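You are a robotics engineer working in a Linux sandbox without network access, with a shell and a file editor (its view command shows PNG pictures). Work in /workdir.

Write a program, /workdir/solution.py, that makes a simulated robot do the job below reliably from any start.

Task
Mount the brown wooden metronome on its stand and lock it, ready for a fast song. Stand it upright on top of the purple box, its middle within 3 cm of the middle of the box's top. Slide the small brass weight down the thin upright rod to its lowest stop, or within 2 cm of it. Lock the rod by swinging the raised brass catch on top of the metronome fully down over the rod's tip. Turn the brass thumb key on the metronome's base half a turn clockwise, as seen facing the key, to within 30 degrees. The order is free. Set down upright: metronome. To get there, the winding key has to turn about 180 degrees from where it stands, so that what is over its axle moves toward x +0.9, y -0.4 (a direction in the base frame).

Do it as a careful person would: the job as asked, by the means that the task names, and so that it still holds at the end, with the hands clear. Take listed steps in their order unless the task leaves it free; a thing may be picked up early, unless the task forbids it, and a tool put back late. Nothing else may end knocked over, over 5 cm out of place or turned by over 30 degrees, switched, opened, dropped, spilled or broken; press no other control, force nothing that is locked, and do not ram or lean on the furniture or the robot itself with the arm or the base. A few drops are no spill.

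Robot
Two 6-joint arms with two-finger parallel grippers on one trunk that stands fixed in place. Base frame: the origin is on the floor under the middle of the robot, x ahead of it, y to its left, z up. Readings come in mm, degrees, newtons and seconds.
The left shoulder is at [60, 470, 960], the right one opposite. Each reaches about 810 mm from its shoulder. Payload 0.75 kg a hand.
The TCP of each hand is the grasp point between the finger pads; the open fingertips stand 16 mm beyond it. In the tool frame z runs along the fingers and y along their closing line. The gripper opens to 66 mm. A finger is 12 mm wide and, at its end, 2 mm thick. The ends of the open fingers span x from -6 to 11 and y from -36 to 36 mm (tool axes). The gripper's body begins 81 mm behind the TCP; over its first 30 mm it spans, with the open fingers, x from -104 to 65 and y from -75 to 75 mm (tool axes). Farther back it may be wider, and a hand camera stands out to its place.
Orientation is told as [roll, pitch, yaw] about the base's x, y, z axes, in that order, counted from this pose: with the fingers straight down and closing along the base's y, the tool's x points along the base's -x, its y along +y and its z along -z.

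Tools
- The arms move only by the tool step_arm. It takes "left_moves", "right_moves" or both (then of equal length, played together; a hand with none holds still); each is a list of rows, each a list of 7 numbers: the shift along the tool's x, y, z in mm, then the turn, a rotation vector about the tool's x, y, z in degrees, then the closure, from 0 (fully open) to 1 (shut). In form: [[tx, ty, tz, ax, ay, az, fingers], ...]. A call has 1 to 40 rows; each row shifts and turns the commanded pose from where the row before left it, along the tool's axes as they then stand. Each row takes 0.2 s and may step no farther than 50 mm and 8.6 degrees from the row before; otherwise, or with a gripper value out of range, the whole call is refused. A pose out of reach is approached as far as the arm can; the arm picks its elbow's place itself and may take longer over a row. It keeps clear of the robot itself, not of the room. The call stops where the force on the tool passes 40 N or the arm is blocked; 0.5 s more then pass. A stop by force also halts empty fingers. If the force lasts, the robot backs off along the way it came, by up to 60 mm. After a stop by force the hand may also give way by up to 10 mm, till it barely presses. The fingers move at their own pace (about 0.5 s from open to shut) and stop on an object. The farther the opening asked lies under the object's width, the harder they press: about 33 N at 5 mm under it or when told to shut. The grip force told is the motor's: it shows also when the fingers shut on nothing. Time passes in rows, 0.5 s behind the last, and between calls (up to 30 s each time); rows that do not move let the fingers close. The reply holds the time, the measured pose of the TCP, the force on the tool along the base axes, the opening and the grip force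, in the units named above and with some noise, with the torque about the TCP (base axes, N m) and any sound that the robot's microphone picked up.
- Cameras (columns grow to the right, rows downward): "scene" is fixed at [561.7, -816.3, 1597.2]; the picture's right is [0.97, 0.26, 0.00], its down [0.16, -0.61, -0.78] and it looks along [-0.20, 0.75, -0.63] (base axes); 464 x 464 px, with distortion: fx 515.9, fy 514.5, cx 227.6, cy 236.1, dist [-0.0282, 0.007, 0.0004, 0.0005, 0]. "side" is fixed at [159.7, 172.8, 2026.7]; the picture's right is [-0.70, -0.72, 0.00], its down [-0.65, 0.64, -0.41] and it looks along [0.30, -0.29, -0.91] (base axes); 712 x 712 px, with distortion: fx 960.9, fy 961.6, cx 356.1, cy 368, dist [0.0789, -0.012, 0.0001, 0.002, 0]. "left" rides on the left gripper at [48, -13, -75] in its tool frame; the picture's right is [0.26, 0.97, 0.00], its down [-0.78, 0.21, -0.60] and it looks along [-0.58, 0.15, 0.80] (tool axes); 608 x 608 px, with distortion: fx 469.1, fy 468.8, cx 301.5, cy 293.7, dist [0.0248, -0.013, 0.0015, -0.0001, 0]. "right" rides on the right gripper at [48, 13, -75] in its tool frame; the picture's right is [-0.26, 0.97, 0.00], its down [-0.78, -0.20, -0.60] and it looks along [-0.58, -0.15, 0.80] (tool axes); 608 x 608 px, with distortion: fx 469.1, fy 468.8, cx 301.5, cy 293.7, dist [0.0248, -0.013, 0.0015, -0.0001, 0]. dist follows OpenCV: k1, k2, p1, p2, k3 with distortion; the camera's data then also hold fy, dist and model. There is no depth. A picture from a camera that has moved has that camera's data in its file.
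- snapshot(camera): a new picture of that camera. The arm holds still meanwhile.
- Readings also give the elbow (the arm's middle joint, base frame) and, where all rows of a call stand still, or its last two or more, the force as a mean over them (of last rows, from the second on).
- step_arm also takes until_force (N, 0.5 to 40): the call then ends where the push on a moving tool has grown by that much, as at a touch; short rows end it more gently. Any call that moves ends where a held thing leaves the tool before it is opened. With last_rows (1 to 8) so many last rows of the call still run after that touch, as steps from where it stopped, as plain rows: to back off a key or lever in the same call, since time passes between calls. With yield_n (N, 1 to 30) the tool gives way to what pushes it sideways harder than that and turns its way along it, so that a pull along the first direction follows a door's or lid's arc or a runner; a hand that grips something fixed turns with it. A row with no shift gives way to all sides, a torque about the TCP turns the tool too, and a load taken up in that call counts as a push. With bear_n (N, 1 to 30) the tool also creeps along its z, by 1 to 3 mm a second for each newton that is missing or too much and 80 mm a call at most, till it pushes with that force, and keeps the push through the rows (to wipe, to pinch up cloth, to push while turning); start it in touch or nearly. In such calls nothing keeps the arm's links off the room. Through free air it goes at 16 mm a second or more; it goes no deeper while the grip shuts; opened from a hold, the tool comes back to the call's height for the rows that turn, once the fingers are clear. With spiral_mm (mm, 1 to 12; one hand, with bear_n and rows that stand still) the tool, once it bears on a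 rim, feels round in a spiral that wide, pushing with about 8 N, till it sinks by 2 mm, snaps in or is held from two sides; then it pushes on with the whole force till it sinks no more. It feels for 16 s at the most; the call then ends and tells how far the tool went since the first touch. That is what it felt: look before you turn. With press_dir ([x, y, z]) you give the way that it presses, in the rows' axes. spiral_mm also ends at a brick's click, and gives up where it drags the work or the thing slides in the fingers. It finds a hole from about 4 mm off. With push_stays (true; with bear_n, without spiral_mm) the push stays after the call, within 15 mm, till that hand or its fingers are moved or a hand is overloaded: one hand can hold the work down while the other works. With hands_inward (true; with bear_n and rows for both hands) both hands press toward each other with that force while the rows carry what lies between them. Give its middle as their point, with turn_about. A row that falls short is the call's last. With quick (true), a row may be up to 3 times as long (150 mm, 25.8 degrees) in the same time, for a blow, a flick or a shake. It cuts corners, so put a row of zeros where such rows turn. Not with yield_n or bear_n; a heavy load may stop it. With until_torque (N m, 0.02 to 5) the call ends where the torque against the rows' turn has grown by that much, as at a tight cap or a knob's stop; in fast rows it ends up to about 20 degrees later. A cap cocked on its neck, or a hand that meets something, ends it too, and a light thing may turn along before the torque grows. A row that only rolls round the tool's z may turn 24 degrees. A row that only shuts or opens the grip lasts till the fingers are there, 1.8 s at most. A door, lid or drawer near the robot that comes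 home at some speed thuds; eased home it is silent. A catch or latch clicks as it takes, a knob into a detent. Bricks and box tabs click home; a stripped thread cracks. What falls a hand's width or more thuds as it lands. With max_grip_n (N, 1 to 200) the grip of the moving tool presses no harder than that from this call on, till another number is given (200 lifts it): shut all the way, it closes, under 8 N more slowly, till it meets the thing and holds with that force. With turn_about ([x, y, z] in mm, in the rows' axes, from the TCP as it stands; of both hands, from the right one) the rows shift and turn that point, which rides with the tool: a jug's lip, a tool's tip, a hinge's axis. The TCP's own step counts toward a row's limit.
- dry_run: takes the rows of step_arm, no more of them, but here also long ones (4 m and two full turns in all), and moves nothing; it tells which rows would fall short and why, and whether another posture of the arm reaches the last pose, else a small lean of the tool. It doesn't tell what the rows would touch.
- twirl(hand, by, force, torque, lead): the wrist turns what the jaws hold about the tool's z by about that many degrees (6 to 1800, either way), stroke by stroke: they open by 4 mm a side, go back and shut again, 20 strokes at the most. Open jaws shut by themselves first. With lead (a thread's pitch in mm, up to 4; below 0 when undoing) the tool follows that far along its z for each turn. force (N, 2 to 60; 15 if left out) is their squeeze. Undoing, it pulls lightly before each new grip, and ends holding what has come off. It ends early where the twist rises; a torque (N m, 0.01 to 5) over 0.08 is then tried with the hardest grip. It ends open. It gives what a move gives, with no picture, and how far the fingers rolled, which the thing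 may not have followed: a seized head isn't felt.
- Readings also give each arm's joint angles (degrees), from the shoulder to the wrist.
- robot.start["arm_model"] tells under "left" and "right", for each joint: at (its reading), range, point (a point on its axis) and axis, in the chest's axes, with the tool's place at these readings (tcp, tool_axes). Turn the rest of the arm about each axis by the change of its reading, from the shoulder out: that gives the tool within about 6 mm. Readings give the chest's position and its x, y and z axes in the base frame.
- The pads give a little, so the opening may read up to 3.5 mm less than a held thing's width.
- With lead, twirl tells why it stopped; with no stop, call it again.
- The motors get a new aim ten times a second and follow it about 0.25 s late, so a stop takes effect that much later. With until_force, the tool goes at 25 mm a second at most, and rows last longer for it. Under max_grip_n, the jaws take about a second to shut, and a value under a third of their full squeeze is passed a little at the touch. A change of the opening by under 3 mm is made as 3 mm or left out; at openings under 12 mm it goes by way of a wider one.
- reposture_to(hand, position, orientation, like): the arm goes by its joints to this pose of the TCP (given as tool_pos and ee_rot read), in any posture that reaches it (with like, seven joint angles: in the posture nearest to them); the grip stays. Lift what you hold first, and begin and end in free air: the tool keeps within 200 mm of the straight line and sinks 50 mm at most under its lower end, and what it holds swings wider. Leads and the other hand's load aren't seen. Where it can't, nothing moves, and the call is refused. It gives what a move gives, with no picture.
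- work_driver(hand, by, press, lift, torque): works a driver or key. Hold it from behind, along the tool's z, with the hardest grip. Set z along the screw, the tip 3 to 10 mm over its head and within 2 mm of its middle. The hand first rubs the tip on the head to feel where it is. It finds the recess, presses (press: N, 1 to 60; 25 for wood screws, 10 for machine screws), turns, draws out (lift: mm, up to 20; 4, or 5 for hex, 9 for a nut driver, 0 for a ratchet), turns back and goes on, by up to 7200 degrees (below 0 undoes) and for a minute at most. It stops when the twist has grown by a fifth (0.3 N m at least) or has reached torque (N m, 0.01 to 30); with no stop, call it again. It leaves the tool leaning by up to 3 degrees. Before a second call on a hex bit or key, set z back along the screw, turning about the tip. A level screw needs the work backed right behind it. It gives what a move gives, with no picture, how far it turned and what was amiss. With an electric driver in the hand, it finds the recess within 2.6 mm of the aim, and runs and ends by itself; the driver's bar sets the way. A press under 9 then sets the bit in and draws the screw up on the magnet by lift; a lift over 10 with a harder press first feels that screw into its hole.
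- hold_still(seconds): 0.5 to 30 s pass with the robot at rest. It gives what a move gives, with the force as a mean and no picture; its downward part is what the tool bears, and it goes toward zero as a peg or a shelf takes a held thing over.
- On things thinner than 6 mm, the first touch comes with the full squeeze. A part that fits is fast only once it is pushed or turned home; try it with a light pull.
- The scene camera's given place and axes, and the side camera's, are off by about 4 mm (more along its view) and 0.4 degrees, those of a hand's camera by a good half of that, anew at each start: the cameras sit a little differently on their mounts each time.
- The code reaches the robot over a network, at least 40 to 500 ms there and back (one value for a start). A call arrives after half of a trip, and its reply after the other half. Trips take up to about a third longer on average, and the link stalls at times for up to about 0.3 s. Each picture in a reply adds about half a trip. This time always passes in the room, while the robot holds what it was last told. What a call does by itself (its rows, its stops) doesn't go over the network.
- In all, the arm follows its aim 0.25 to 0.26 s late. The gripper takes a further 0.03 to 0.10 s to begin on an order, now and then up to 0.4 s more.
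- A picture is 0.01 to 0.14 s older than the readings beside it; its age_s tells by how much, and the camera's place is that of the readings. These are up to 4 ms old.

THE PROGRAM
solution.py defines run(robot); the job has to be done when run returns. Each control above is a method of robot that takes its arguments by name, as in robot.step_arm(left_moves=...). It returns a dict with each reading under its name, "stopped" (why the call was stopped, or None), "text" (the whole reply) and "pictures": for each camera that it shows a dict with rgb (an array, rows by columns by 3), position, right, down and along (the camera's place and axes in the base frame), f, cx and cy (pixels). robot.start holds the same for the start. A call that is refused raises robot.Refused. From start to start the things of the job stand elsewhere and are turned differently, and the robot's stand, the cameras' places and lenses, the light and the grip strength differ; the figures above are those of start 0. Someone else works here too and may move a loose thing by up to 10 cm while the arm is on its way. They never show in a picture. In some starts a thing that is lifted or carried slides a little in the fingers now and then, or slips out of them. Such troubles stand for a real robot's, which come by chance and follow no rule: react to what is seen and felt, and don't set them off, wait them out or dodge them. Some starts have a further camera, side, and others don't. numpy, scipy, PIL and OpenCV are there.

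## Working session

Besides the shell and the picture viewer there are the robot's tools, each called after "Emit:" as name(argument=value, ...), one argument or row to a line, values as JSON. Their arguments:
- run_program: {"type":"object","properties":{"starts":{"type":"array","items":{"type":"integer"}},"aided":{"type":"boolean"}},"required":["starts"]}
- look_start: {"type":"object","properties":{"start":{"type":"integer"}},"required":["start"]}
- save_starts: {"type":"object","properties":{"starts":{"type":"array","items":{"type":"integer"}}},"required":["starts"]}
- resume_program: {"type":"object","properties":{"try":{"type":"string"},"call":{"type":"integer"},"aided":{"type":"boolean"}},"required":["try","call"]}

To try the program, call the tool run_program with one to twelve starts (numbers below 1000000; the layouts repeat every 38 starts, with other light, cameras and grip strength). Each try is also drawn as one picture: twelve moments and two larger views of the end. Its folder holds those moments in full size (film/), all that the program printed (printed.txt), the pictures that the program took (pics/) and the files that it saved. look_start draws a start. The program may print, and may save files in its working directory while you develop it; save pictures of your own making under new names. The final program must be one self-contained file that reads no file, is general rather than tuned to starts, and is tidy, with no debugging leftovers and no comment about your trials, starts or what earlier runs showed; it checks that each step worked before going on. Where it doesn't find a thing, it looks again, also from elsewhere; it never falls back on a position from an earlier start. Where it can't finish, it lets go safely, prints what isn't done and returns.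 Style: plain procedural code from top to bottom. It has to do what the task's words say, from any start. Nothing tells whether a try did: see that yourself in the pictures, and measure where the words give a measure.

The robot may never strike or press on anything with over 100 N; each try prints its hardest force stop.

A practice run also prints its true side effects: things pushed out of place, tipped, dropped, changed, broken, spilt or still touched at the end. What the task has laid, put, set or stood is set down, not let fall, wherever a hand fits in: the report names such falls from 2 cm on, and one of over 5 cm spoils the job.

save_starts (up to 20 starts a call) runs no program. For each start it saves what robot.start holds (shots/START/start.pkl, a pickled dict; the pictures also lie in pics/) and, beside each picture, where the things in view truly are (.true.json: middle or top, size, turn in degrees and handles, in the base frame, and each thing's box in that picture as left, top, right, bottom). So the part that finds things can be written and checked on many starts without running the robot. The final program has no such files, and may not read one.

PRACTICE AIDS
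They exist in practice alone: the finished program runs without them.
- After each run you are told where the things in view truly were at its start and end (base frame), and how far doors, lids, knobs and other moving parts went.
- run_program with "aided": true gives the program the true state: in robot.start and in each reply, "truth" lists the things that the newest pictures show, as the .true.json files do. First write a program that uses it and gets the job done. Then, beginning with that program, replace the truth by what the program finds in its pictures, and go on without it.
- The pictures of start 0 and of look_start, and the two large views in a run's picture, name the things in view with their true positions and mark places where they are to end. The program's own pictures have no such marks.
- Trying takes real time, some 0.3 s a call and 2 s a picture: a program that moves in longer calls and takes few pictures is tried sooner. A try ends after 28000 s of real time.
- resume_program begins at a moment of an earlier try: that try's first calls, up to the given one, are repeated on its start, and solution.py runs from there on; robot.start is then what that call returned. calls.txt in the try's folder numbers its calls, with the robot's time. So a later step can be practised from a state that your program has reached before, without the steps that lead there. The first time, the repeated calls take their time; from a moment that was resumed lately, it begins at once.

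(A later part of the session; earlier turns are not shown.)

View /workdir/pics/m_scene0.png

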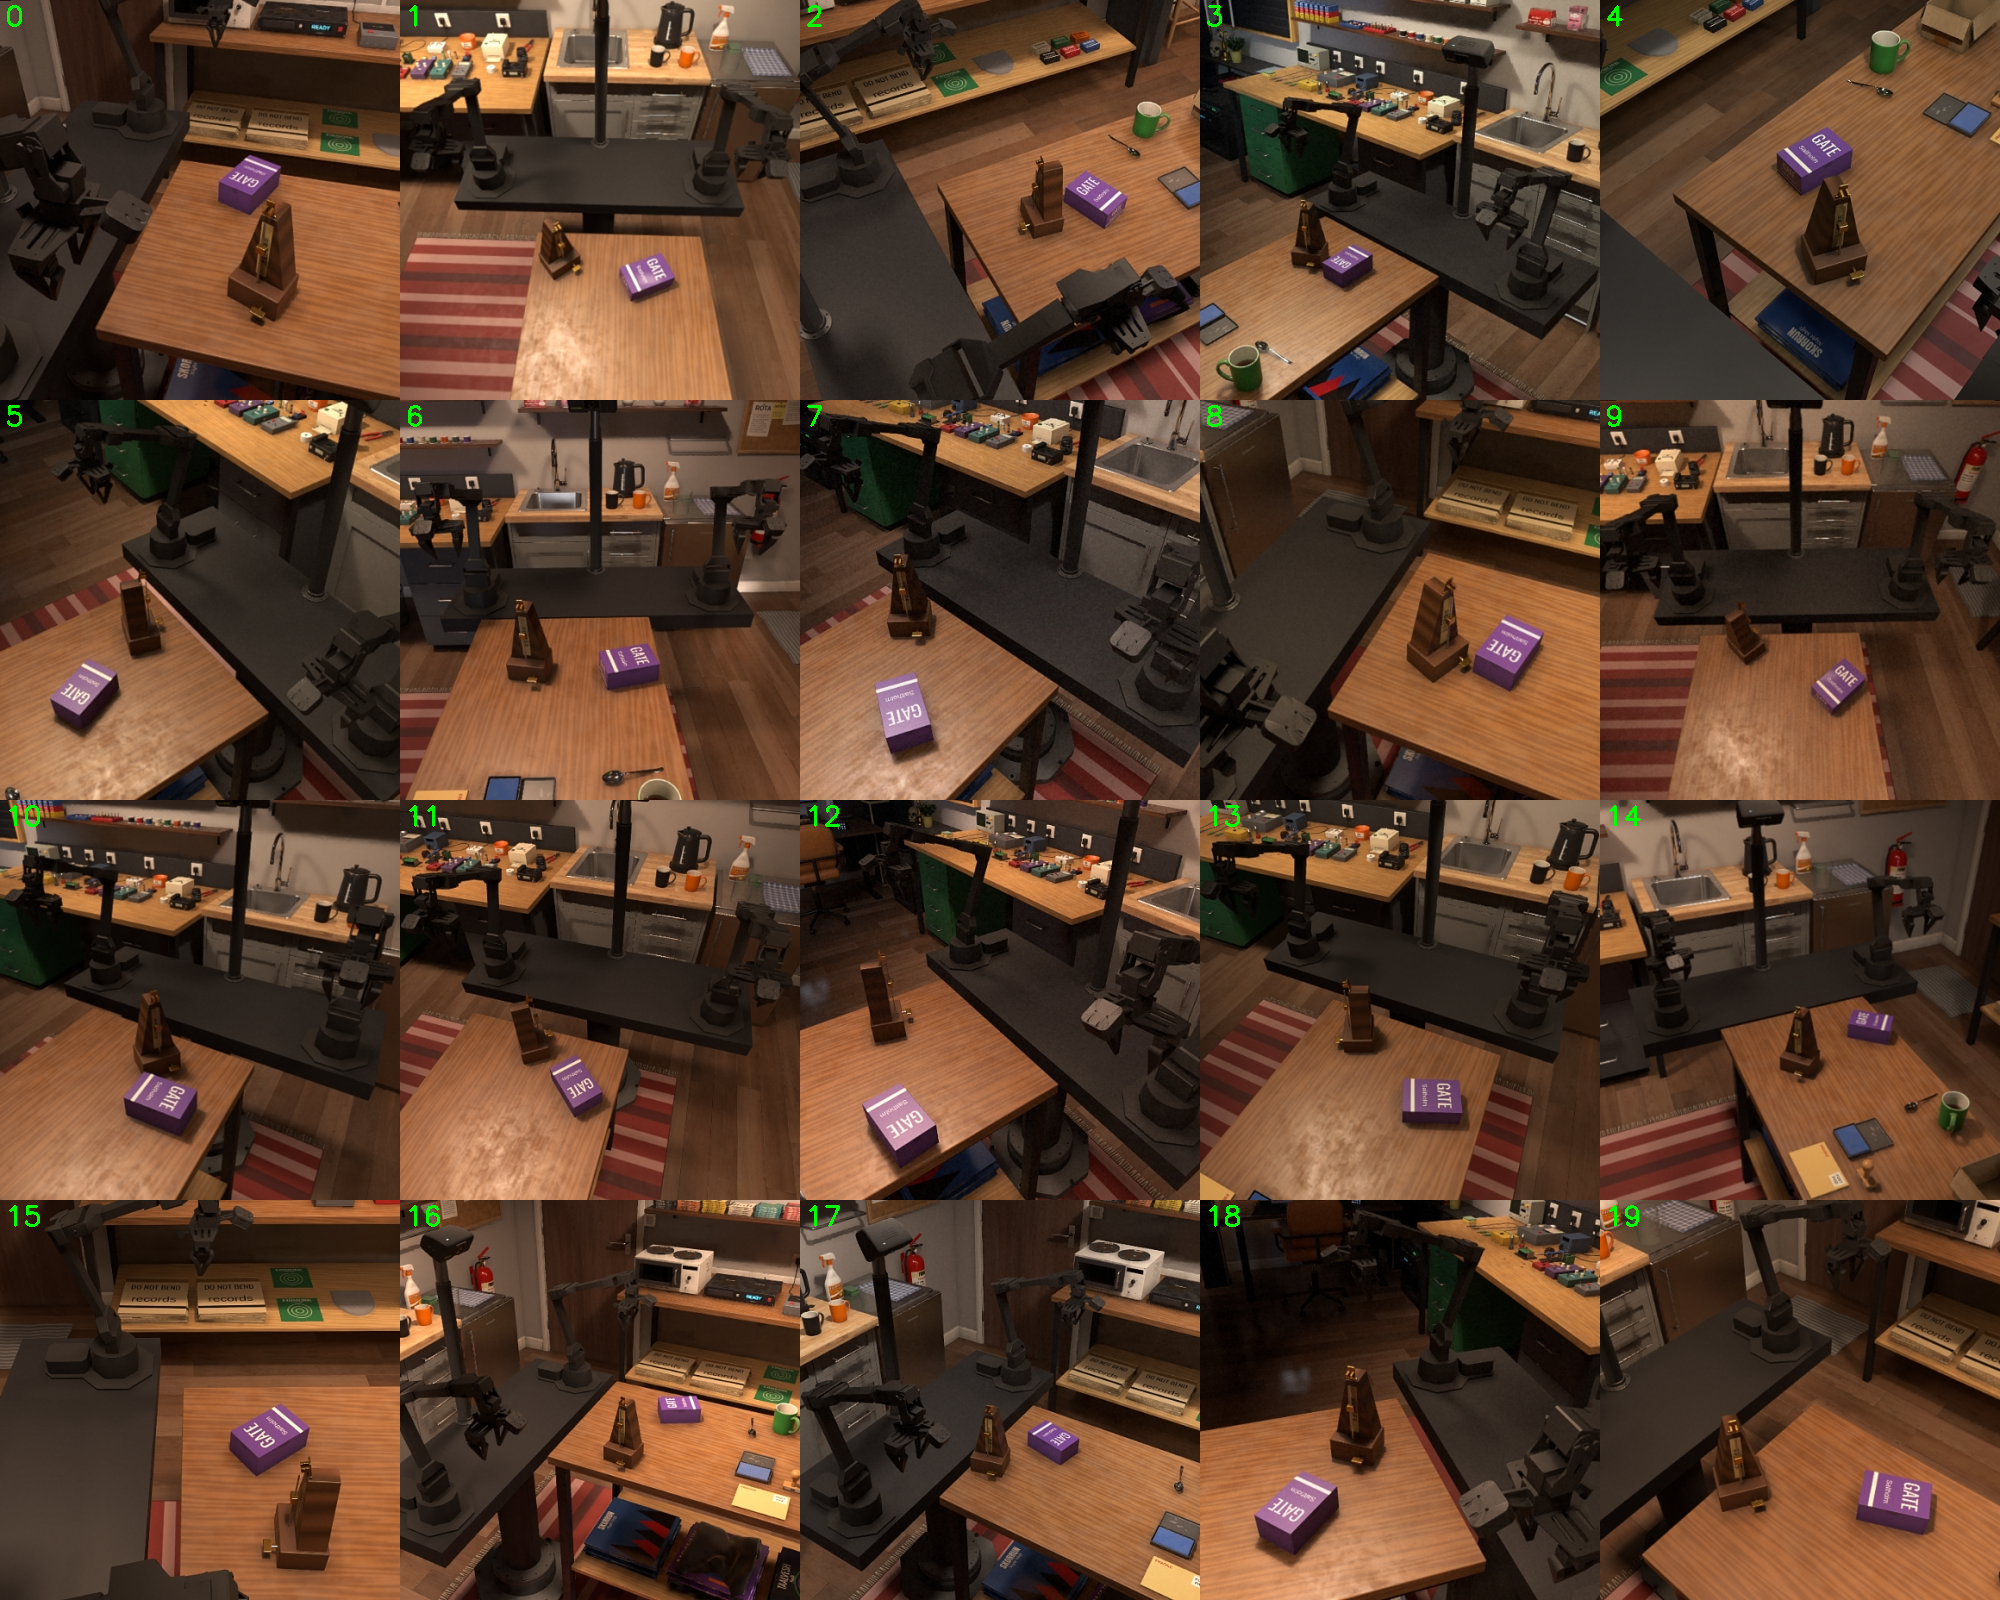

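View /workdir/pics/m_scene1.png

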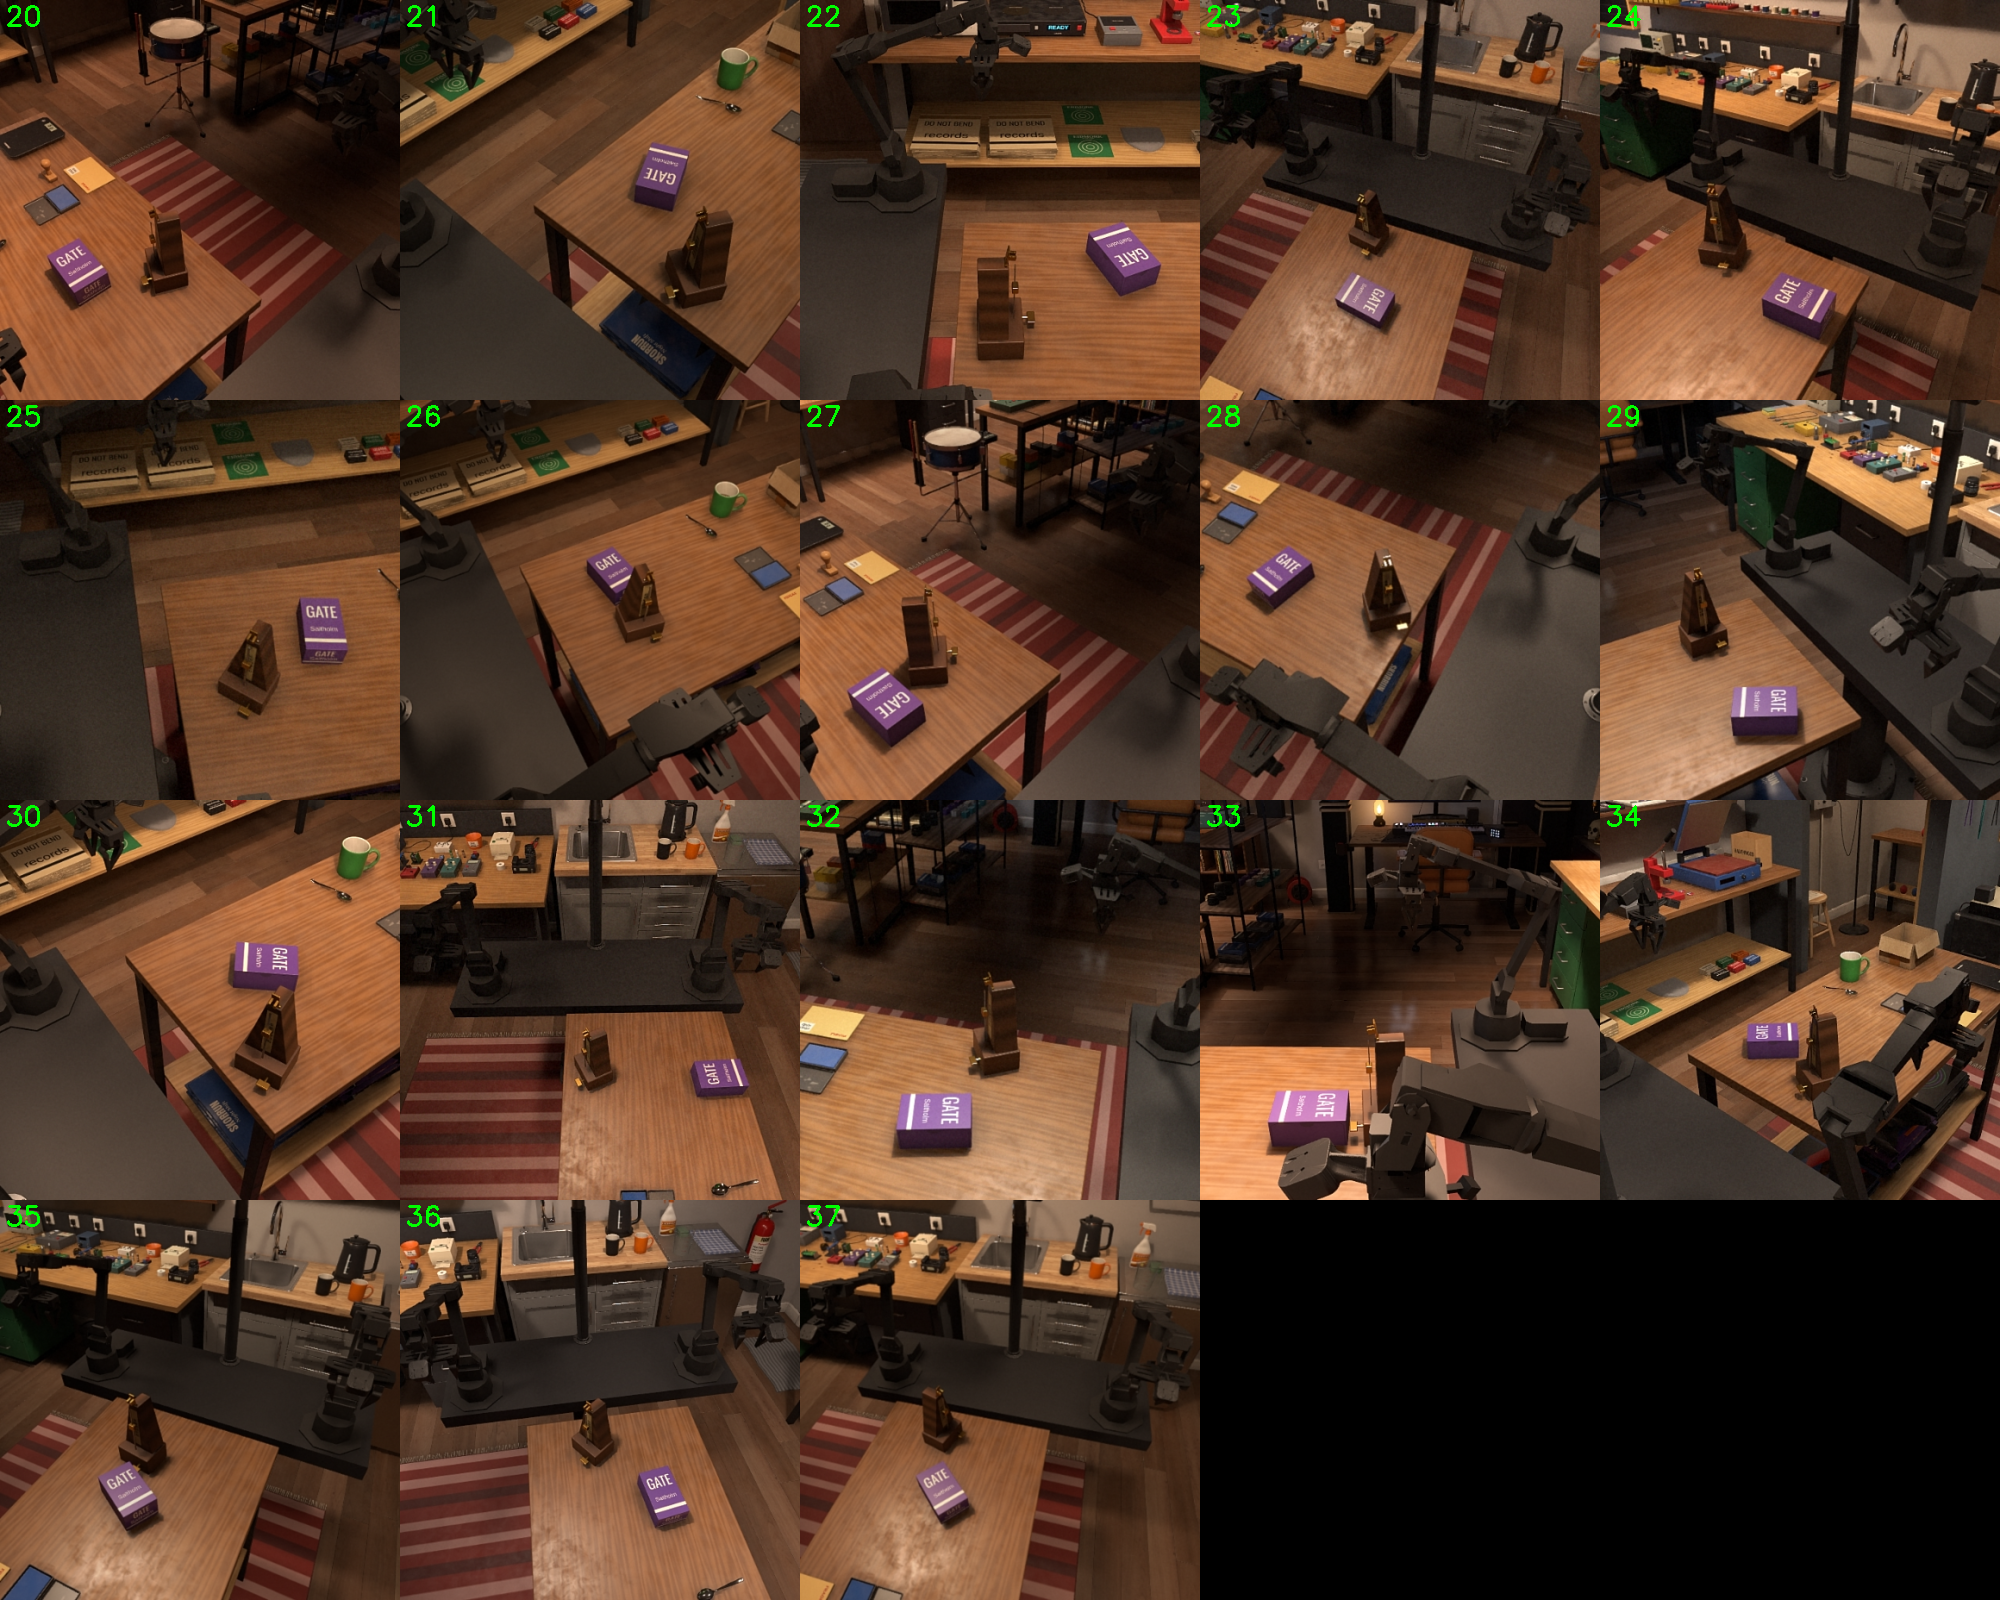

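View /workdir/pics/m_side0.png

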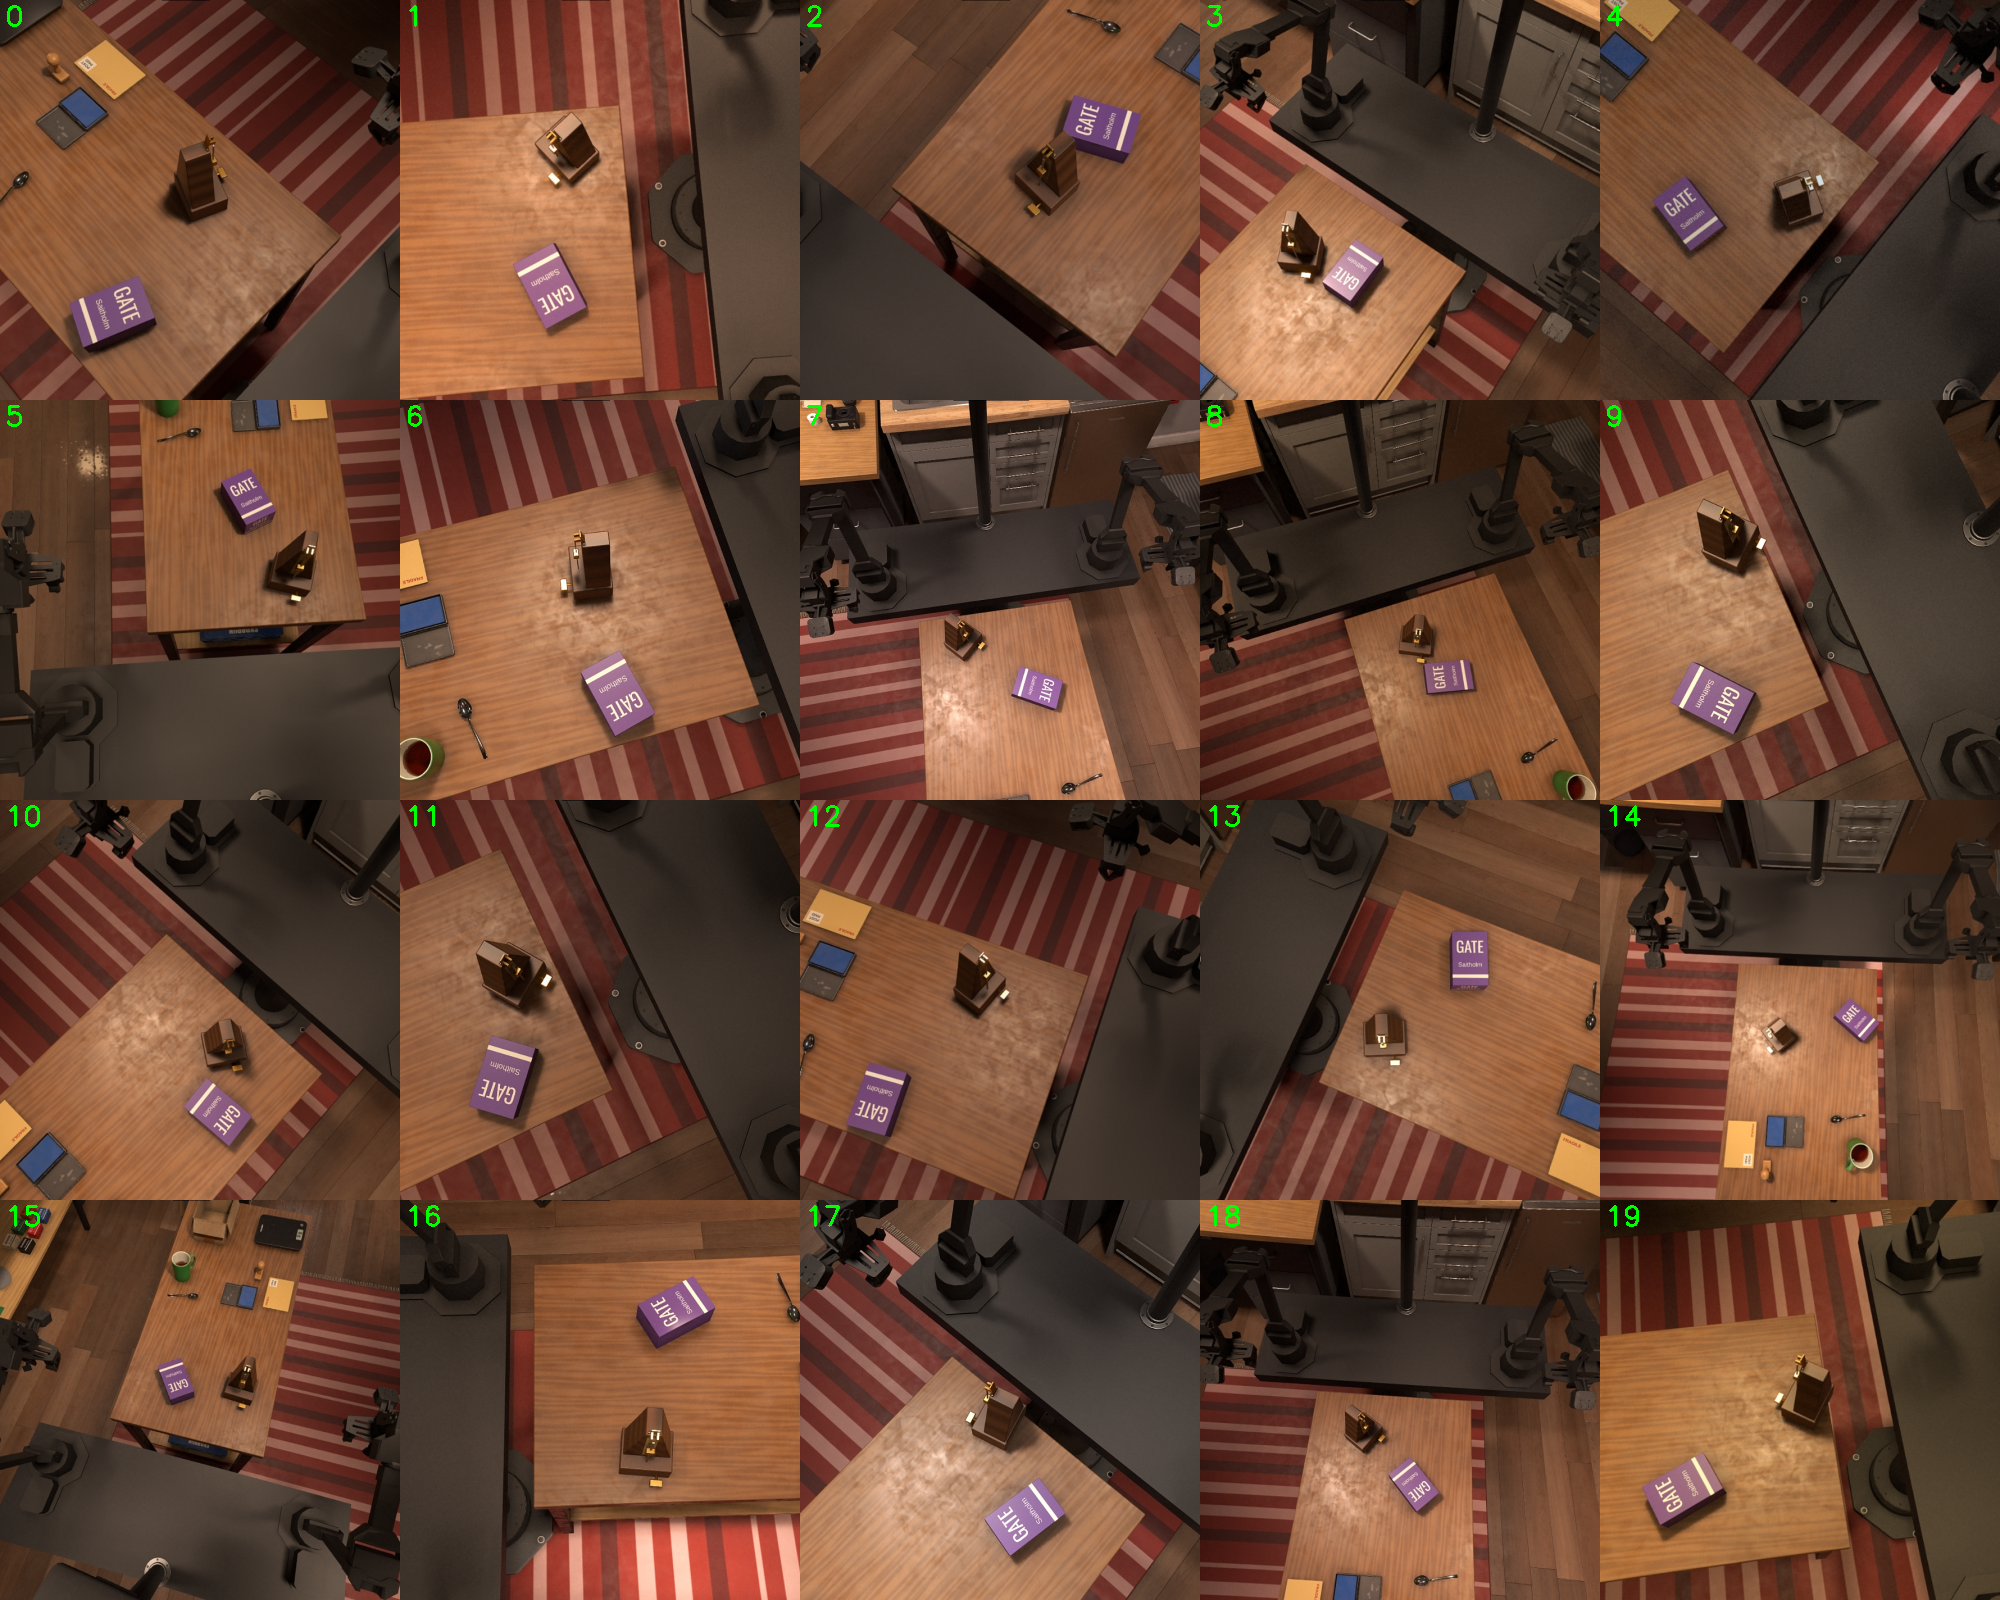

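```bash
cd /workdir; cat > crop.py <<'E'
import pickle, json, numpy as np, cv2, sys
def crops(items, out, sz=480, cols=4):
    ims=[]
    for s,cam in items:
        d=pickle.load(open(f'shots/{s}/start.pkl','rb'))
        T={t['name']:t for t in json.load(open(f'shots/{s}/pics/000_{cam}.true.json'))['things']}
        l,t,r,b=T['metronome']['box']; cx,cy=(l+r)//2,(t+b)//2; h=int(max(r-l,b-t)*0.62)
        im=d['pictures'][cam]['rgb'][:,:,::-1]
        im=cv2.copyMakeBorder(im,200,200,200,200,0)[cy+200-h:cy+200+h,cx+200-h:cx+200+h]
        im=cv2.resize(im,(sz,sz),interpolation=cv2.INTER_CUBIC)
        im=(255*(im/255.)**0.6).astype(np.uint8)
        cv2.putText(im,str(s),(5,25),0,0.9,(0,255,0),2)
        ims.append(im)
    while len(ims)%cols: ims.append(np.zeros_like(ims[0]))
    cv2.imwrite(out,np.vstack([np.hstack(ims[i:i+cols]) for i in range(0,len(ims),cols)]))
crops([(0,'scene'),(4,'scene'),(8,'scene'),(15,'scene'),(22,'scene'),(30,'scene'),(18,'scene'),(32,'scene'),(16,'side'),(1,'side'),(11,'side'),(6,'side')],'pics/c.png')
E
python3 crop.py
```

```text
(no output)
```

View /workdir/pics/c.png

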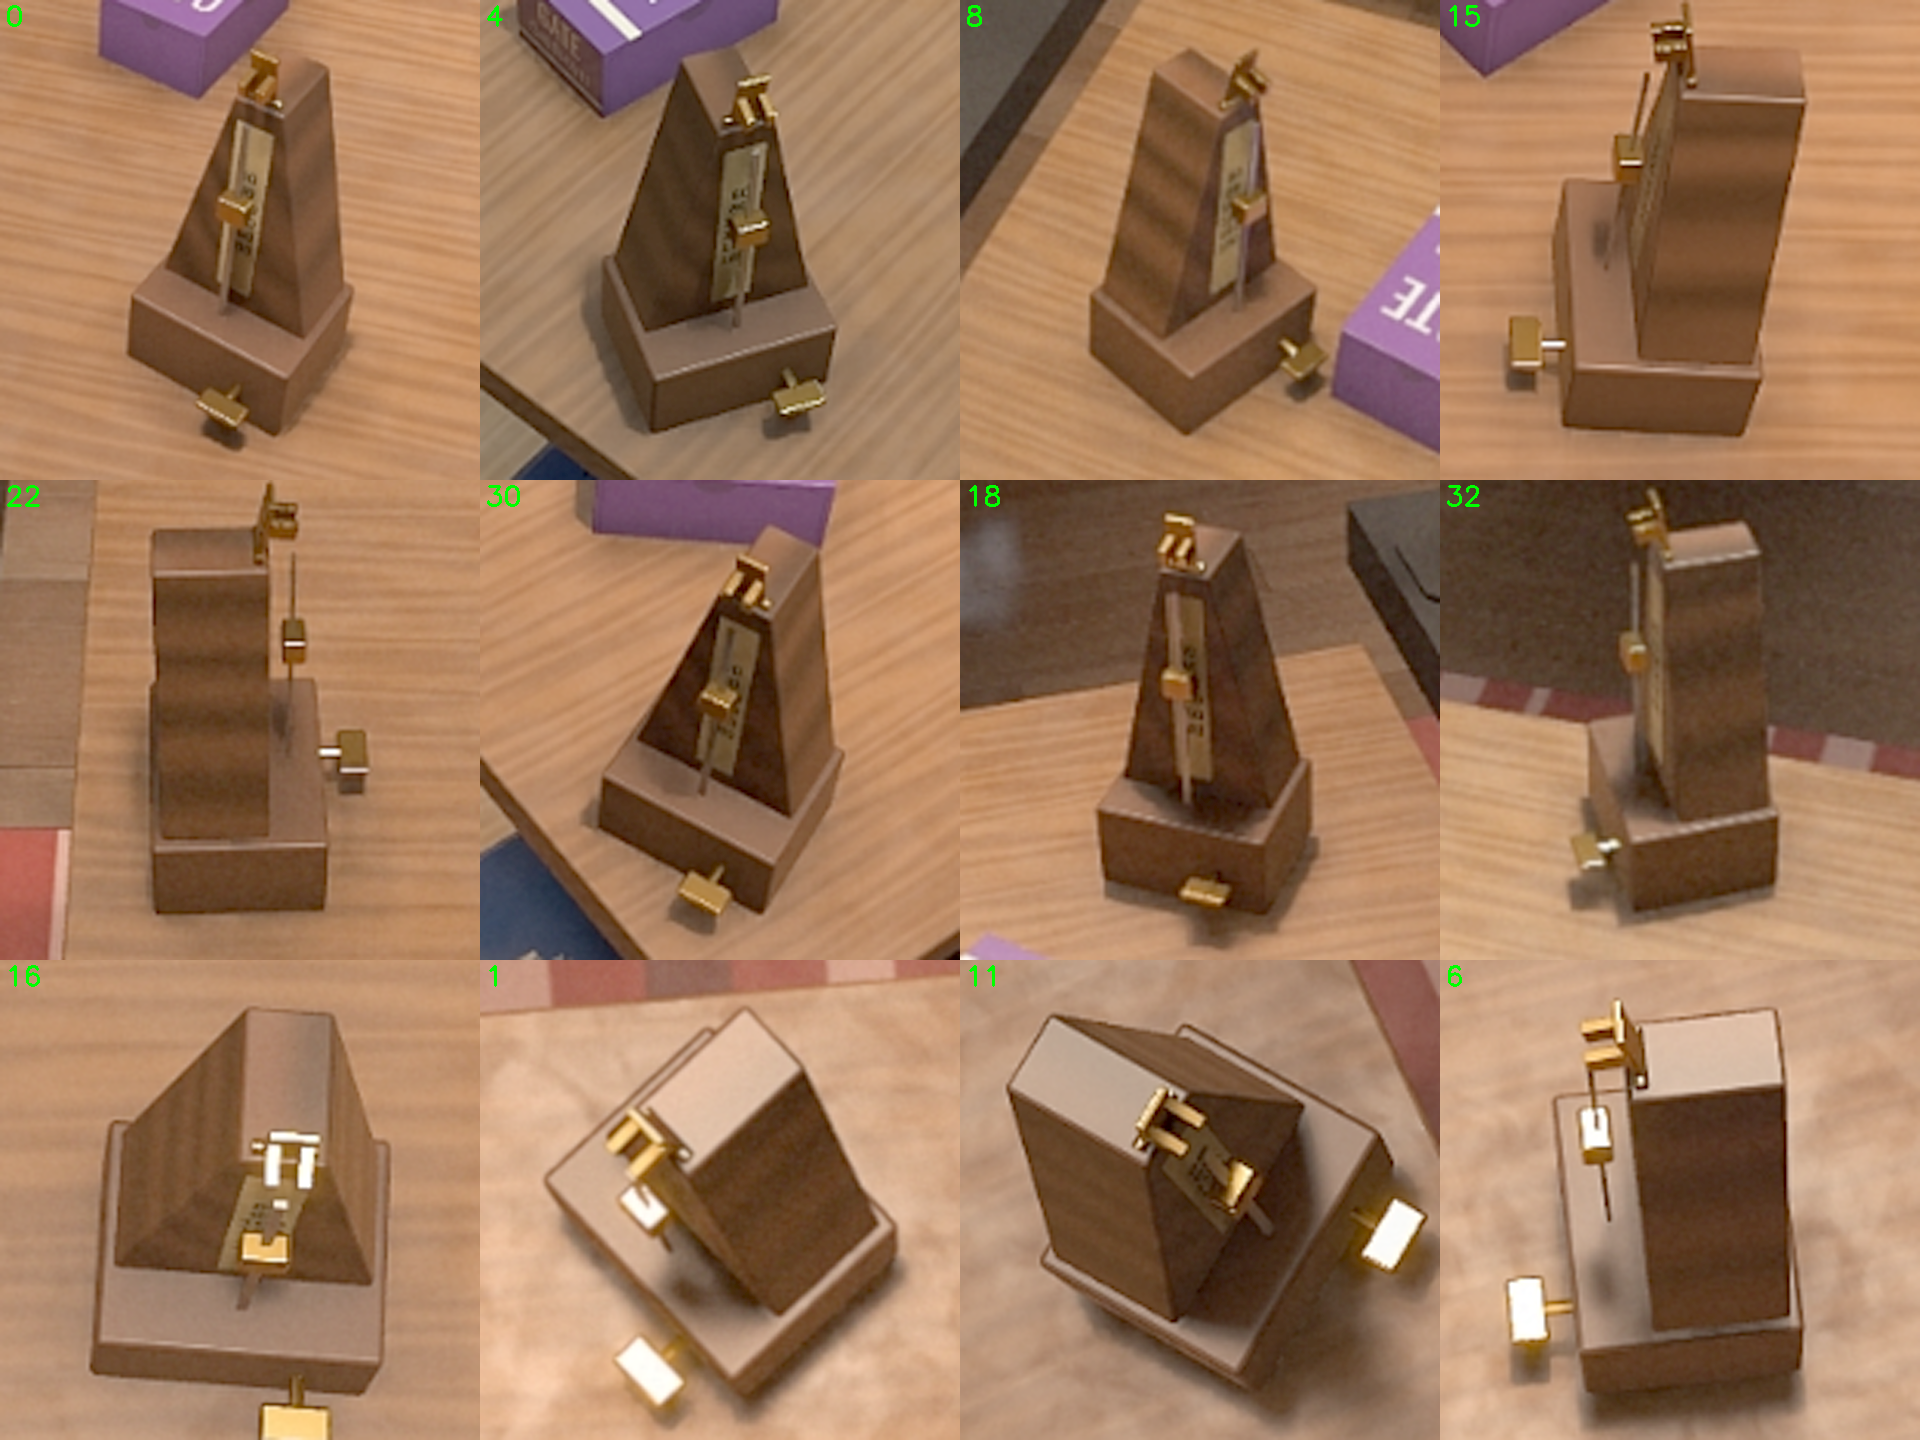

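```bash
mkdir -p /workdir/dev && cd /workdir/dev && cat > kin.py <<'E'
import numpy as np, time, pickle
from scipy.spatial.transform import Rotation as Rot
R0=np.diag([-1.,1,-1])
SH={'left':np.array([60,470,960.]),'right':np.array([60,-470,960.])}
SG={'left':-1,'right':1}
L1,L2,L3,BEND=305.9,300.,200.,11.31
def rx(a): return Rot.from_euler('x',a,degrees=True).as_matrix()
def ry(a): return Rot.from_euler('y',a,degrees=True).as_matrix()
def rz(a): return Rot.from_euler('z',a,degrees=True).as_matrix()
def unit(v): v=np.asarray(v,float); return v/np.linalg.norm(v)
def TT(R=np.eye(3),p=(0,0,0)):
    T=np.eye(4); T[:3,:3]=R; T[:3,3]=p; return T
inv=np.linalg.inv
def fk(h,q):
    s=SG[h]; A=rz(s*q[0]); e=SH[h]+A@ry(q[1]+BEND)@[0,0,L1]; B=A@ry(q[1]+q[3]); w=e+B@[0,0,L2]
    R=B@rz(s*q[4])@ry(q[5])@rz(s*q[6]); return TT(R,w+R@[0,0,L3])
def wrap(a): return (a+180)%360-180
def ik(h,T):
    s=SG[h]; R=T[:3,:3]; w=T[:3,3]-L3*R[:,2]-SH[h]; d=np.linalg.norm(w)
    if d>=L1+L2: return []
    j1=np.degrees(np.arctan2(w[1],w[0])); el=np.degrees(np.arctan2(np.hypot(w[0],w[1]),w[2]))
    a=np.degrees(np.arccos((L1**2+d*d-L2**2)/(2*L1*d))); b=np.degrees(np.arccos((L2**2+d*d-L1**2)/(2*L2*d)))
    j2=el-a-BEND; j4=el+b-j2
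    M=(rz(j1)@ry(j2+j4)).T@R
    j5,j6,j7=Rot.from_matrix(M).as_euler('ZYZ',degrees=True)
    return [np.array([s*j1,j2,0,j4,s*wrap(j5+k*180),j6*(1-2*k),s*wrap(j7+k*180)]) for k in (0,1)]
def pose_of(r,h): return TT(Rot.from_euler('xyz',r[h+'_ee_rot'],degrees=True).as_matrix()@R0,r[h+'_tool_pos'])
def eul(T): return Rot.from_matrix(T[:3,:3]@R0).as_euler('xyz',degrees=True)
def dpose(A,B):
    D=inv(A)@B; return np.r_[D[:3,3],Rot.from_matrix(D[:3,:3]).as_rotvec(degrees=True)]
def interp(A,B,t):
    rv=Rot.from_matrix(A[:3,:3].T@B[:3,:3]).as_rotvec()
    return TT(A[:3,:3]@Rot.from_rotvec(rv*t).as_matrix(),A[:3,3]*(1-t)+B[:3,3]*t)
def tool_frame(az,pitch,roll,p):
    "fingers point along azimuth az, pitch below level; roll about tool z; roll 0 = camera below"
    return TT(rz(az)@ry(90+pitch)@rz(roll),p)
CAM={}
for h,s in SG.items():
    al=unit([-48*1.0,-s*13,75]); 
E
cat > e1.py <<'E'
def run(robot):
    r=robot.start; h='right'
    print(r.get('truth'))
    cmd=TT(R0,[300,-470,1160])
    def go(T,g=0,step=40,ang=7):
        nonlocal cmd
        d=dpose(cmd,T); n=int(max(1,np.ceil(np.linalg.norm(d[:3])/step),np.ceil(np.linalg.norm(d[3:])/ang)))
        P=[interp(cmd,T,i/n) for i in range(n+1)]
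        rows=[list(dpose(P[i],P[i+1]))+[g] for i in range(n)]
        t=time.time()
        r=robot.step_arm(**{h+'_moves':[[float(x) for x in row] for row in rows]})
        cmd=T
        print('call',n,'rows',time.time()-t,'s',list(r['pictures']),r['stopped'])
        print(r['text'])
        M=pose_of(r,h)
        print('err base',(M[:3,3]-T[:3,3]).round(1),'rot',dpose(T,M)[3:].round(2),'fk',dpose(M,fk(h,r[h+'_joint angles'])).round(2),'ik',[q.round(1) for q in ik(h,T)])
        return r
    def snap(c):
        t=time.time(); r=robot.snapshot(camera=c); print('snap',time.time()-t,list(r), list(r['pictures'])); print(r['text']); return r
    print(robot.dry_run(right_moves=[[0,0,-50,0,0,0,0],[0,0,-500,0,0,0,0]]))
    r=go(tool_frame(55,75,0,[380,-430,1130]))
    r=snap('right'); print(r.get('truth'))
    r=go(tool_frame(68,70,0,[470,-390,1020]))
    r=snap('right')
    r=go(tool_frame(68,55,0,[505,-320,1000]))
    r=snap('right')
    r=go(tool_frame(68,45,0,[505,-310,1070]))
    r=snap('right')
    r=robot.hold_still(seconds=1); print(r['text'])
    r=go(tool_frame(68,75,0,[400,-430,1130]))
E
cat kin.py e1.py > ../solution.py
```

```text
(no output)
```

Emit:
run_program(
  starts=[0],
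  aided=true,
)

```text
start 0: the program ran to its end; ended at 14 s after 11 calls; force stops 0; side effects: none; picture: runs/003_start0/film.png
truly, at the start (base frame, mm): metronome middle [545.0, -210.0, 993.0], turned -22.0 degrees; pedal box middle [467.0, 118.0, 912.0], turned 158.0 degrees; metronome weight middle [534.0, -236.0, 1033.0], slid to 45.0 (shut 0.0, open 90.0); metronome catch middle [539.0, -225.0, 1119.0], turned to 80.0 degrees (shut 0.0, open 80.0); winding key middle [545.0, -277.0, 910.0], turned to -0.0 degrees (shut 0.0, open 360.0); metronome pendulum middle [535.0, -235.0, 1018.0], turned to 0.0 degrees (shut -28.0, open 28.0)
truly, at the end (base frame, mm): metronome middle [545.0, -210.0, 993.0], turned -22.0 degrees; pedal box middle [467.0, 118.0, 912.0], turned 158.0 degrees; metronome weight middle [534.0, -236.0, 1033.0], slid to 45.0 (shut 0.0, open 90.0); metronome catch middle [539.0, -225.0, 1119.0], turned to 80.0 degrees (shut 0.0, open 80.0); winding key middle [545.0, -277.0, 910.0], turned to -0.0 degrees (shut 0.0, open 360.0); metronome pendulum middle [535.0, -235.0, 1018.0], turned to 0.0 degrees (shut -28.0, open 28.0)
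truly, parts that move: metronome weight slides from 0 (shut) to 90 (open) mm: 45 at the start, 45 to 45 on the way, 45 at the end; metronome catch turns from 0 (shut) to 80 (open) degrees: 80 at the start, 80 to 80 on the way, 80 at the end; winding key turns from 0 (shut) to 360 (open) degrees: -0 at the start, -0 to -0 on the way, -0 at the end; metronome pendulum turns from -28 (shut) to 28 (open) degrees: 0 at the start, 0 to 0 on the way, 0 at the end
ool_pos: [506.6, -310.4, 1049.5]
right_ee_rot: [2.6, -43.3, 66.3]
right_ft_force: [-1.0, 2.8, -7.7]
right_torque: [-0.12, -0.29, -0.16]
right_finger_gap: 66.1
right_grip_force: 0.0
right_joint angles: [4.4, 9.1, 0.0, 90.9, 43.1, 66.3, -76.2]
right_elbow: [165.9, -462.1, 1247.1]
right joints allow a turn about the tool's z of: [250.0, -100.0]
chest position: [0.1, -0.1, 960.0]
chest axes: [[1.0, 0.0, 0.0], [0.0, 1.0, 0.0], [0.0, 0.0, 1.0]]
err base [  1.6  -0.4 -20.5] rot [-1.42  1.67  1.26] fk [ 0.02 -0.39  0.71 -0.15  0.11 -0.05] ik [array([  4.2,   6.9,   0. ,  90.6,  43.9,  66.3, -76.3]), array([   4.2,    6.9,    0. ,   90.6, -136.1,  -66.3,  103.7])]
snap 2.2031424045562744 ['stopped', 'text', 'taken', 'truth', 'pictures'] ['right']
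taken
time: 12.0
left_tool_pos: [300.4, 469.7, 1158.1]
left_ee_rot: [0.1, 0.4, -0.2]
left_ft_force: [-0.4, 0.5, -0.6]
left_mean force: [-0.65, 0.62, -0.57]
left_torque: [-0.06, -0.11, -0.03]
left_finger_gap: 66.1
left_grip_force: 0.1
left_joint angles: [0.1, -19.3, 0.0, 90.8, -0.1, 108.9, -0.2]
left_elbow: [17.0, 470.0, 1262.8]
right_tool_pos: [507.3, -310.2, 1052.1]
right_ee_rot: [2.4, -43.5, 66.6]
right_ft_force: [-0.5, 1.8, -7.6]
right_mean force: [-0.45, 1.28, -7.93]
right_torque: [-0.21, -0.29, -0.18]
right_finger_gap: 66.1
right_grip_force: 0.2
right_joint angles: [4.4, 9.0, 0.0, 90.6, 43.2, 66.4, -76.2]
right_elbow: [164.8, -461.9, 1247.0]
chest position: [0.1, -0.1, 960.0]
chest axes: [[1.0, 0.0, 0.0], [0.0, 1.0, 0.0], [0.0, 0.0, 1.0]]
call 5 rows 3.451885461807251 s [] None
time: 14.1
left_tool_pos: [300.3, 469.6, 1158.1]
left_ee_rot: [0.1, 0.4, -0.2]
left_ft_force: [-0.1, -0.1, -1.5]
left_torque: [-0.03, -0.12, -0.07]
left_finger_gap: 66.1
left_grip_force: 0.1
left_joint angles: [0.1, -19.3, 0.0, 90.8, -0.1, 108.9, -0.2]
left_elbow: [17.0, 470.0, 1262.8]
right_tool_pos: [403.7, -427.0, 1118.1]
right_ee_rot: [2.1, -14.8, 67.4]
right_ft_force: [-1.6, 0.7, -9.2]
right_torque: [0.14, -0.37, -0.12]
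right_finger_gap: 66.1
right_grip_force: 0.1
right_joint angles: [-1.2, -4.7, 0.0, 85.7, 14.6, 95.4, -67.1]
right_elbow: [94.8, -471.0, 1264.0]
right joints allow a turn about the tool's z of: [240.0, -100.0]
chest position: [0.1, -0.1, 960.0]
chest axes: [[1.0, 0.0, 0.0], [0.0, 1.0, 0.0], [0.0, 0.0, 1.0]]
err base [  3.7   3.  -11.9] rot [-1.95  0.19  0.58] fk [ 0.02 -0.34  0.56 -0.07  0.03 -0.06] ik [array([ -1.4,  -6.3,   0. ,  85.1,  14.1,  95.7, -67.3]), array([  -1.4,   -6.3,    0. ,   85.1, -165.9,  -95.7,  112.7])]
```

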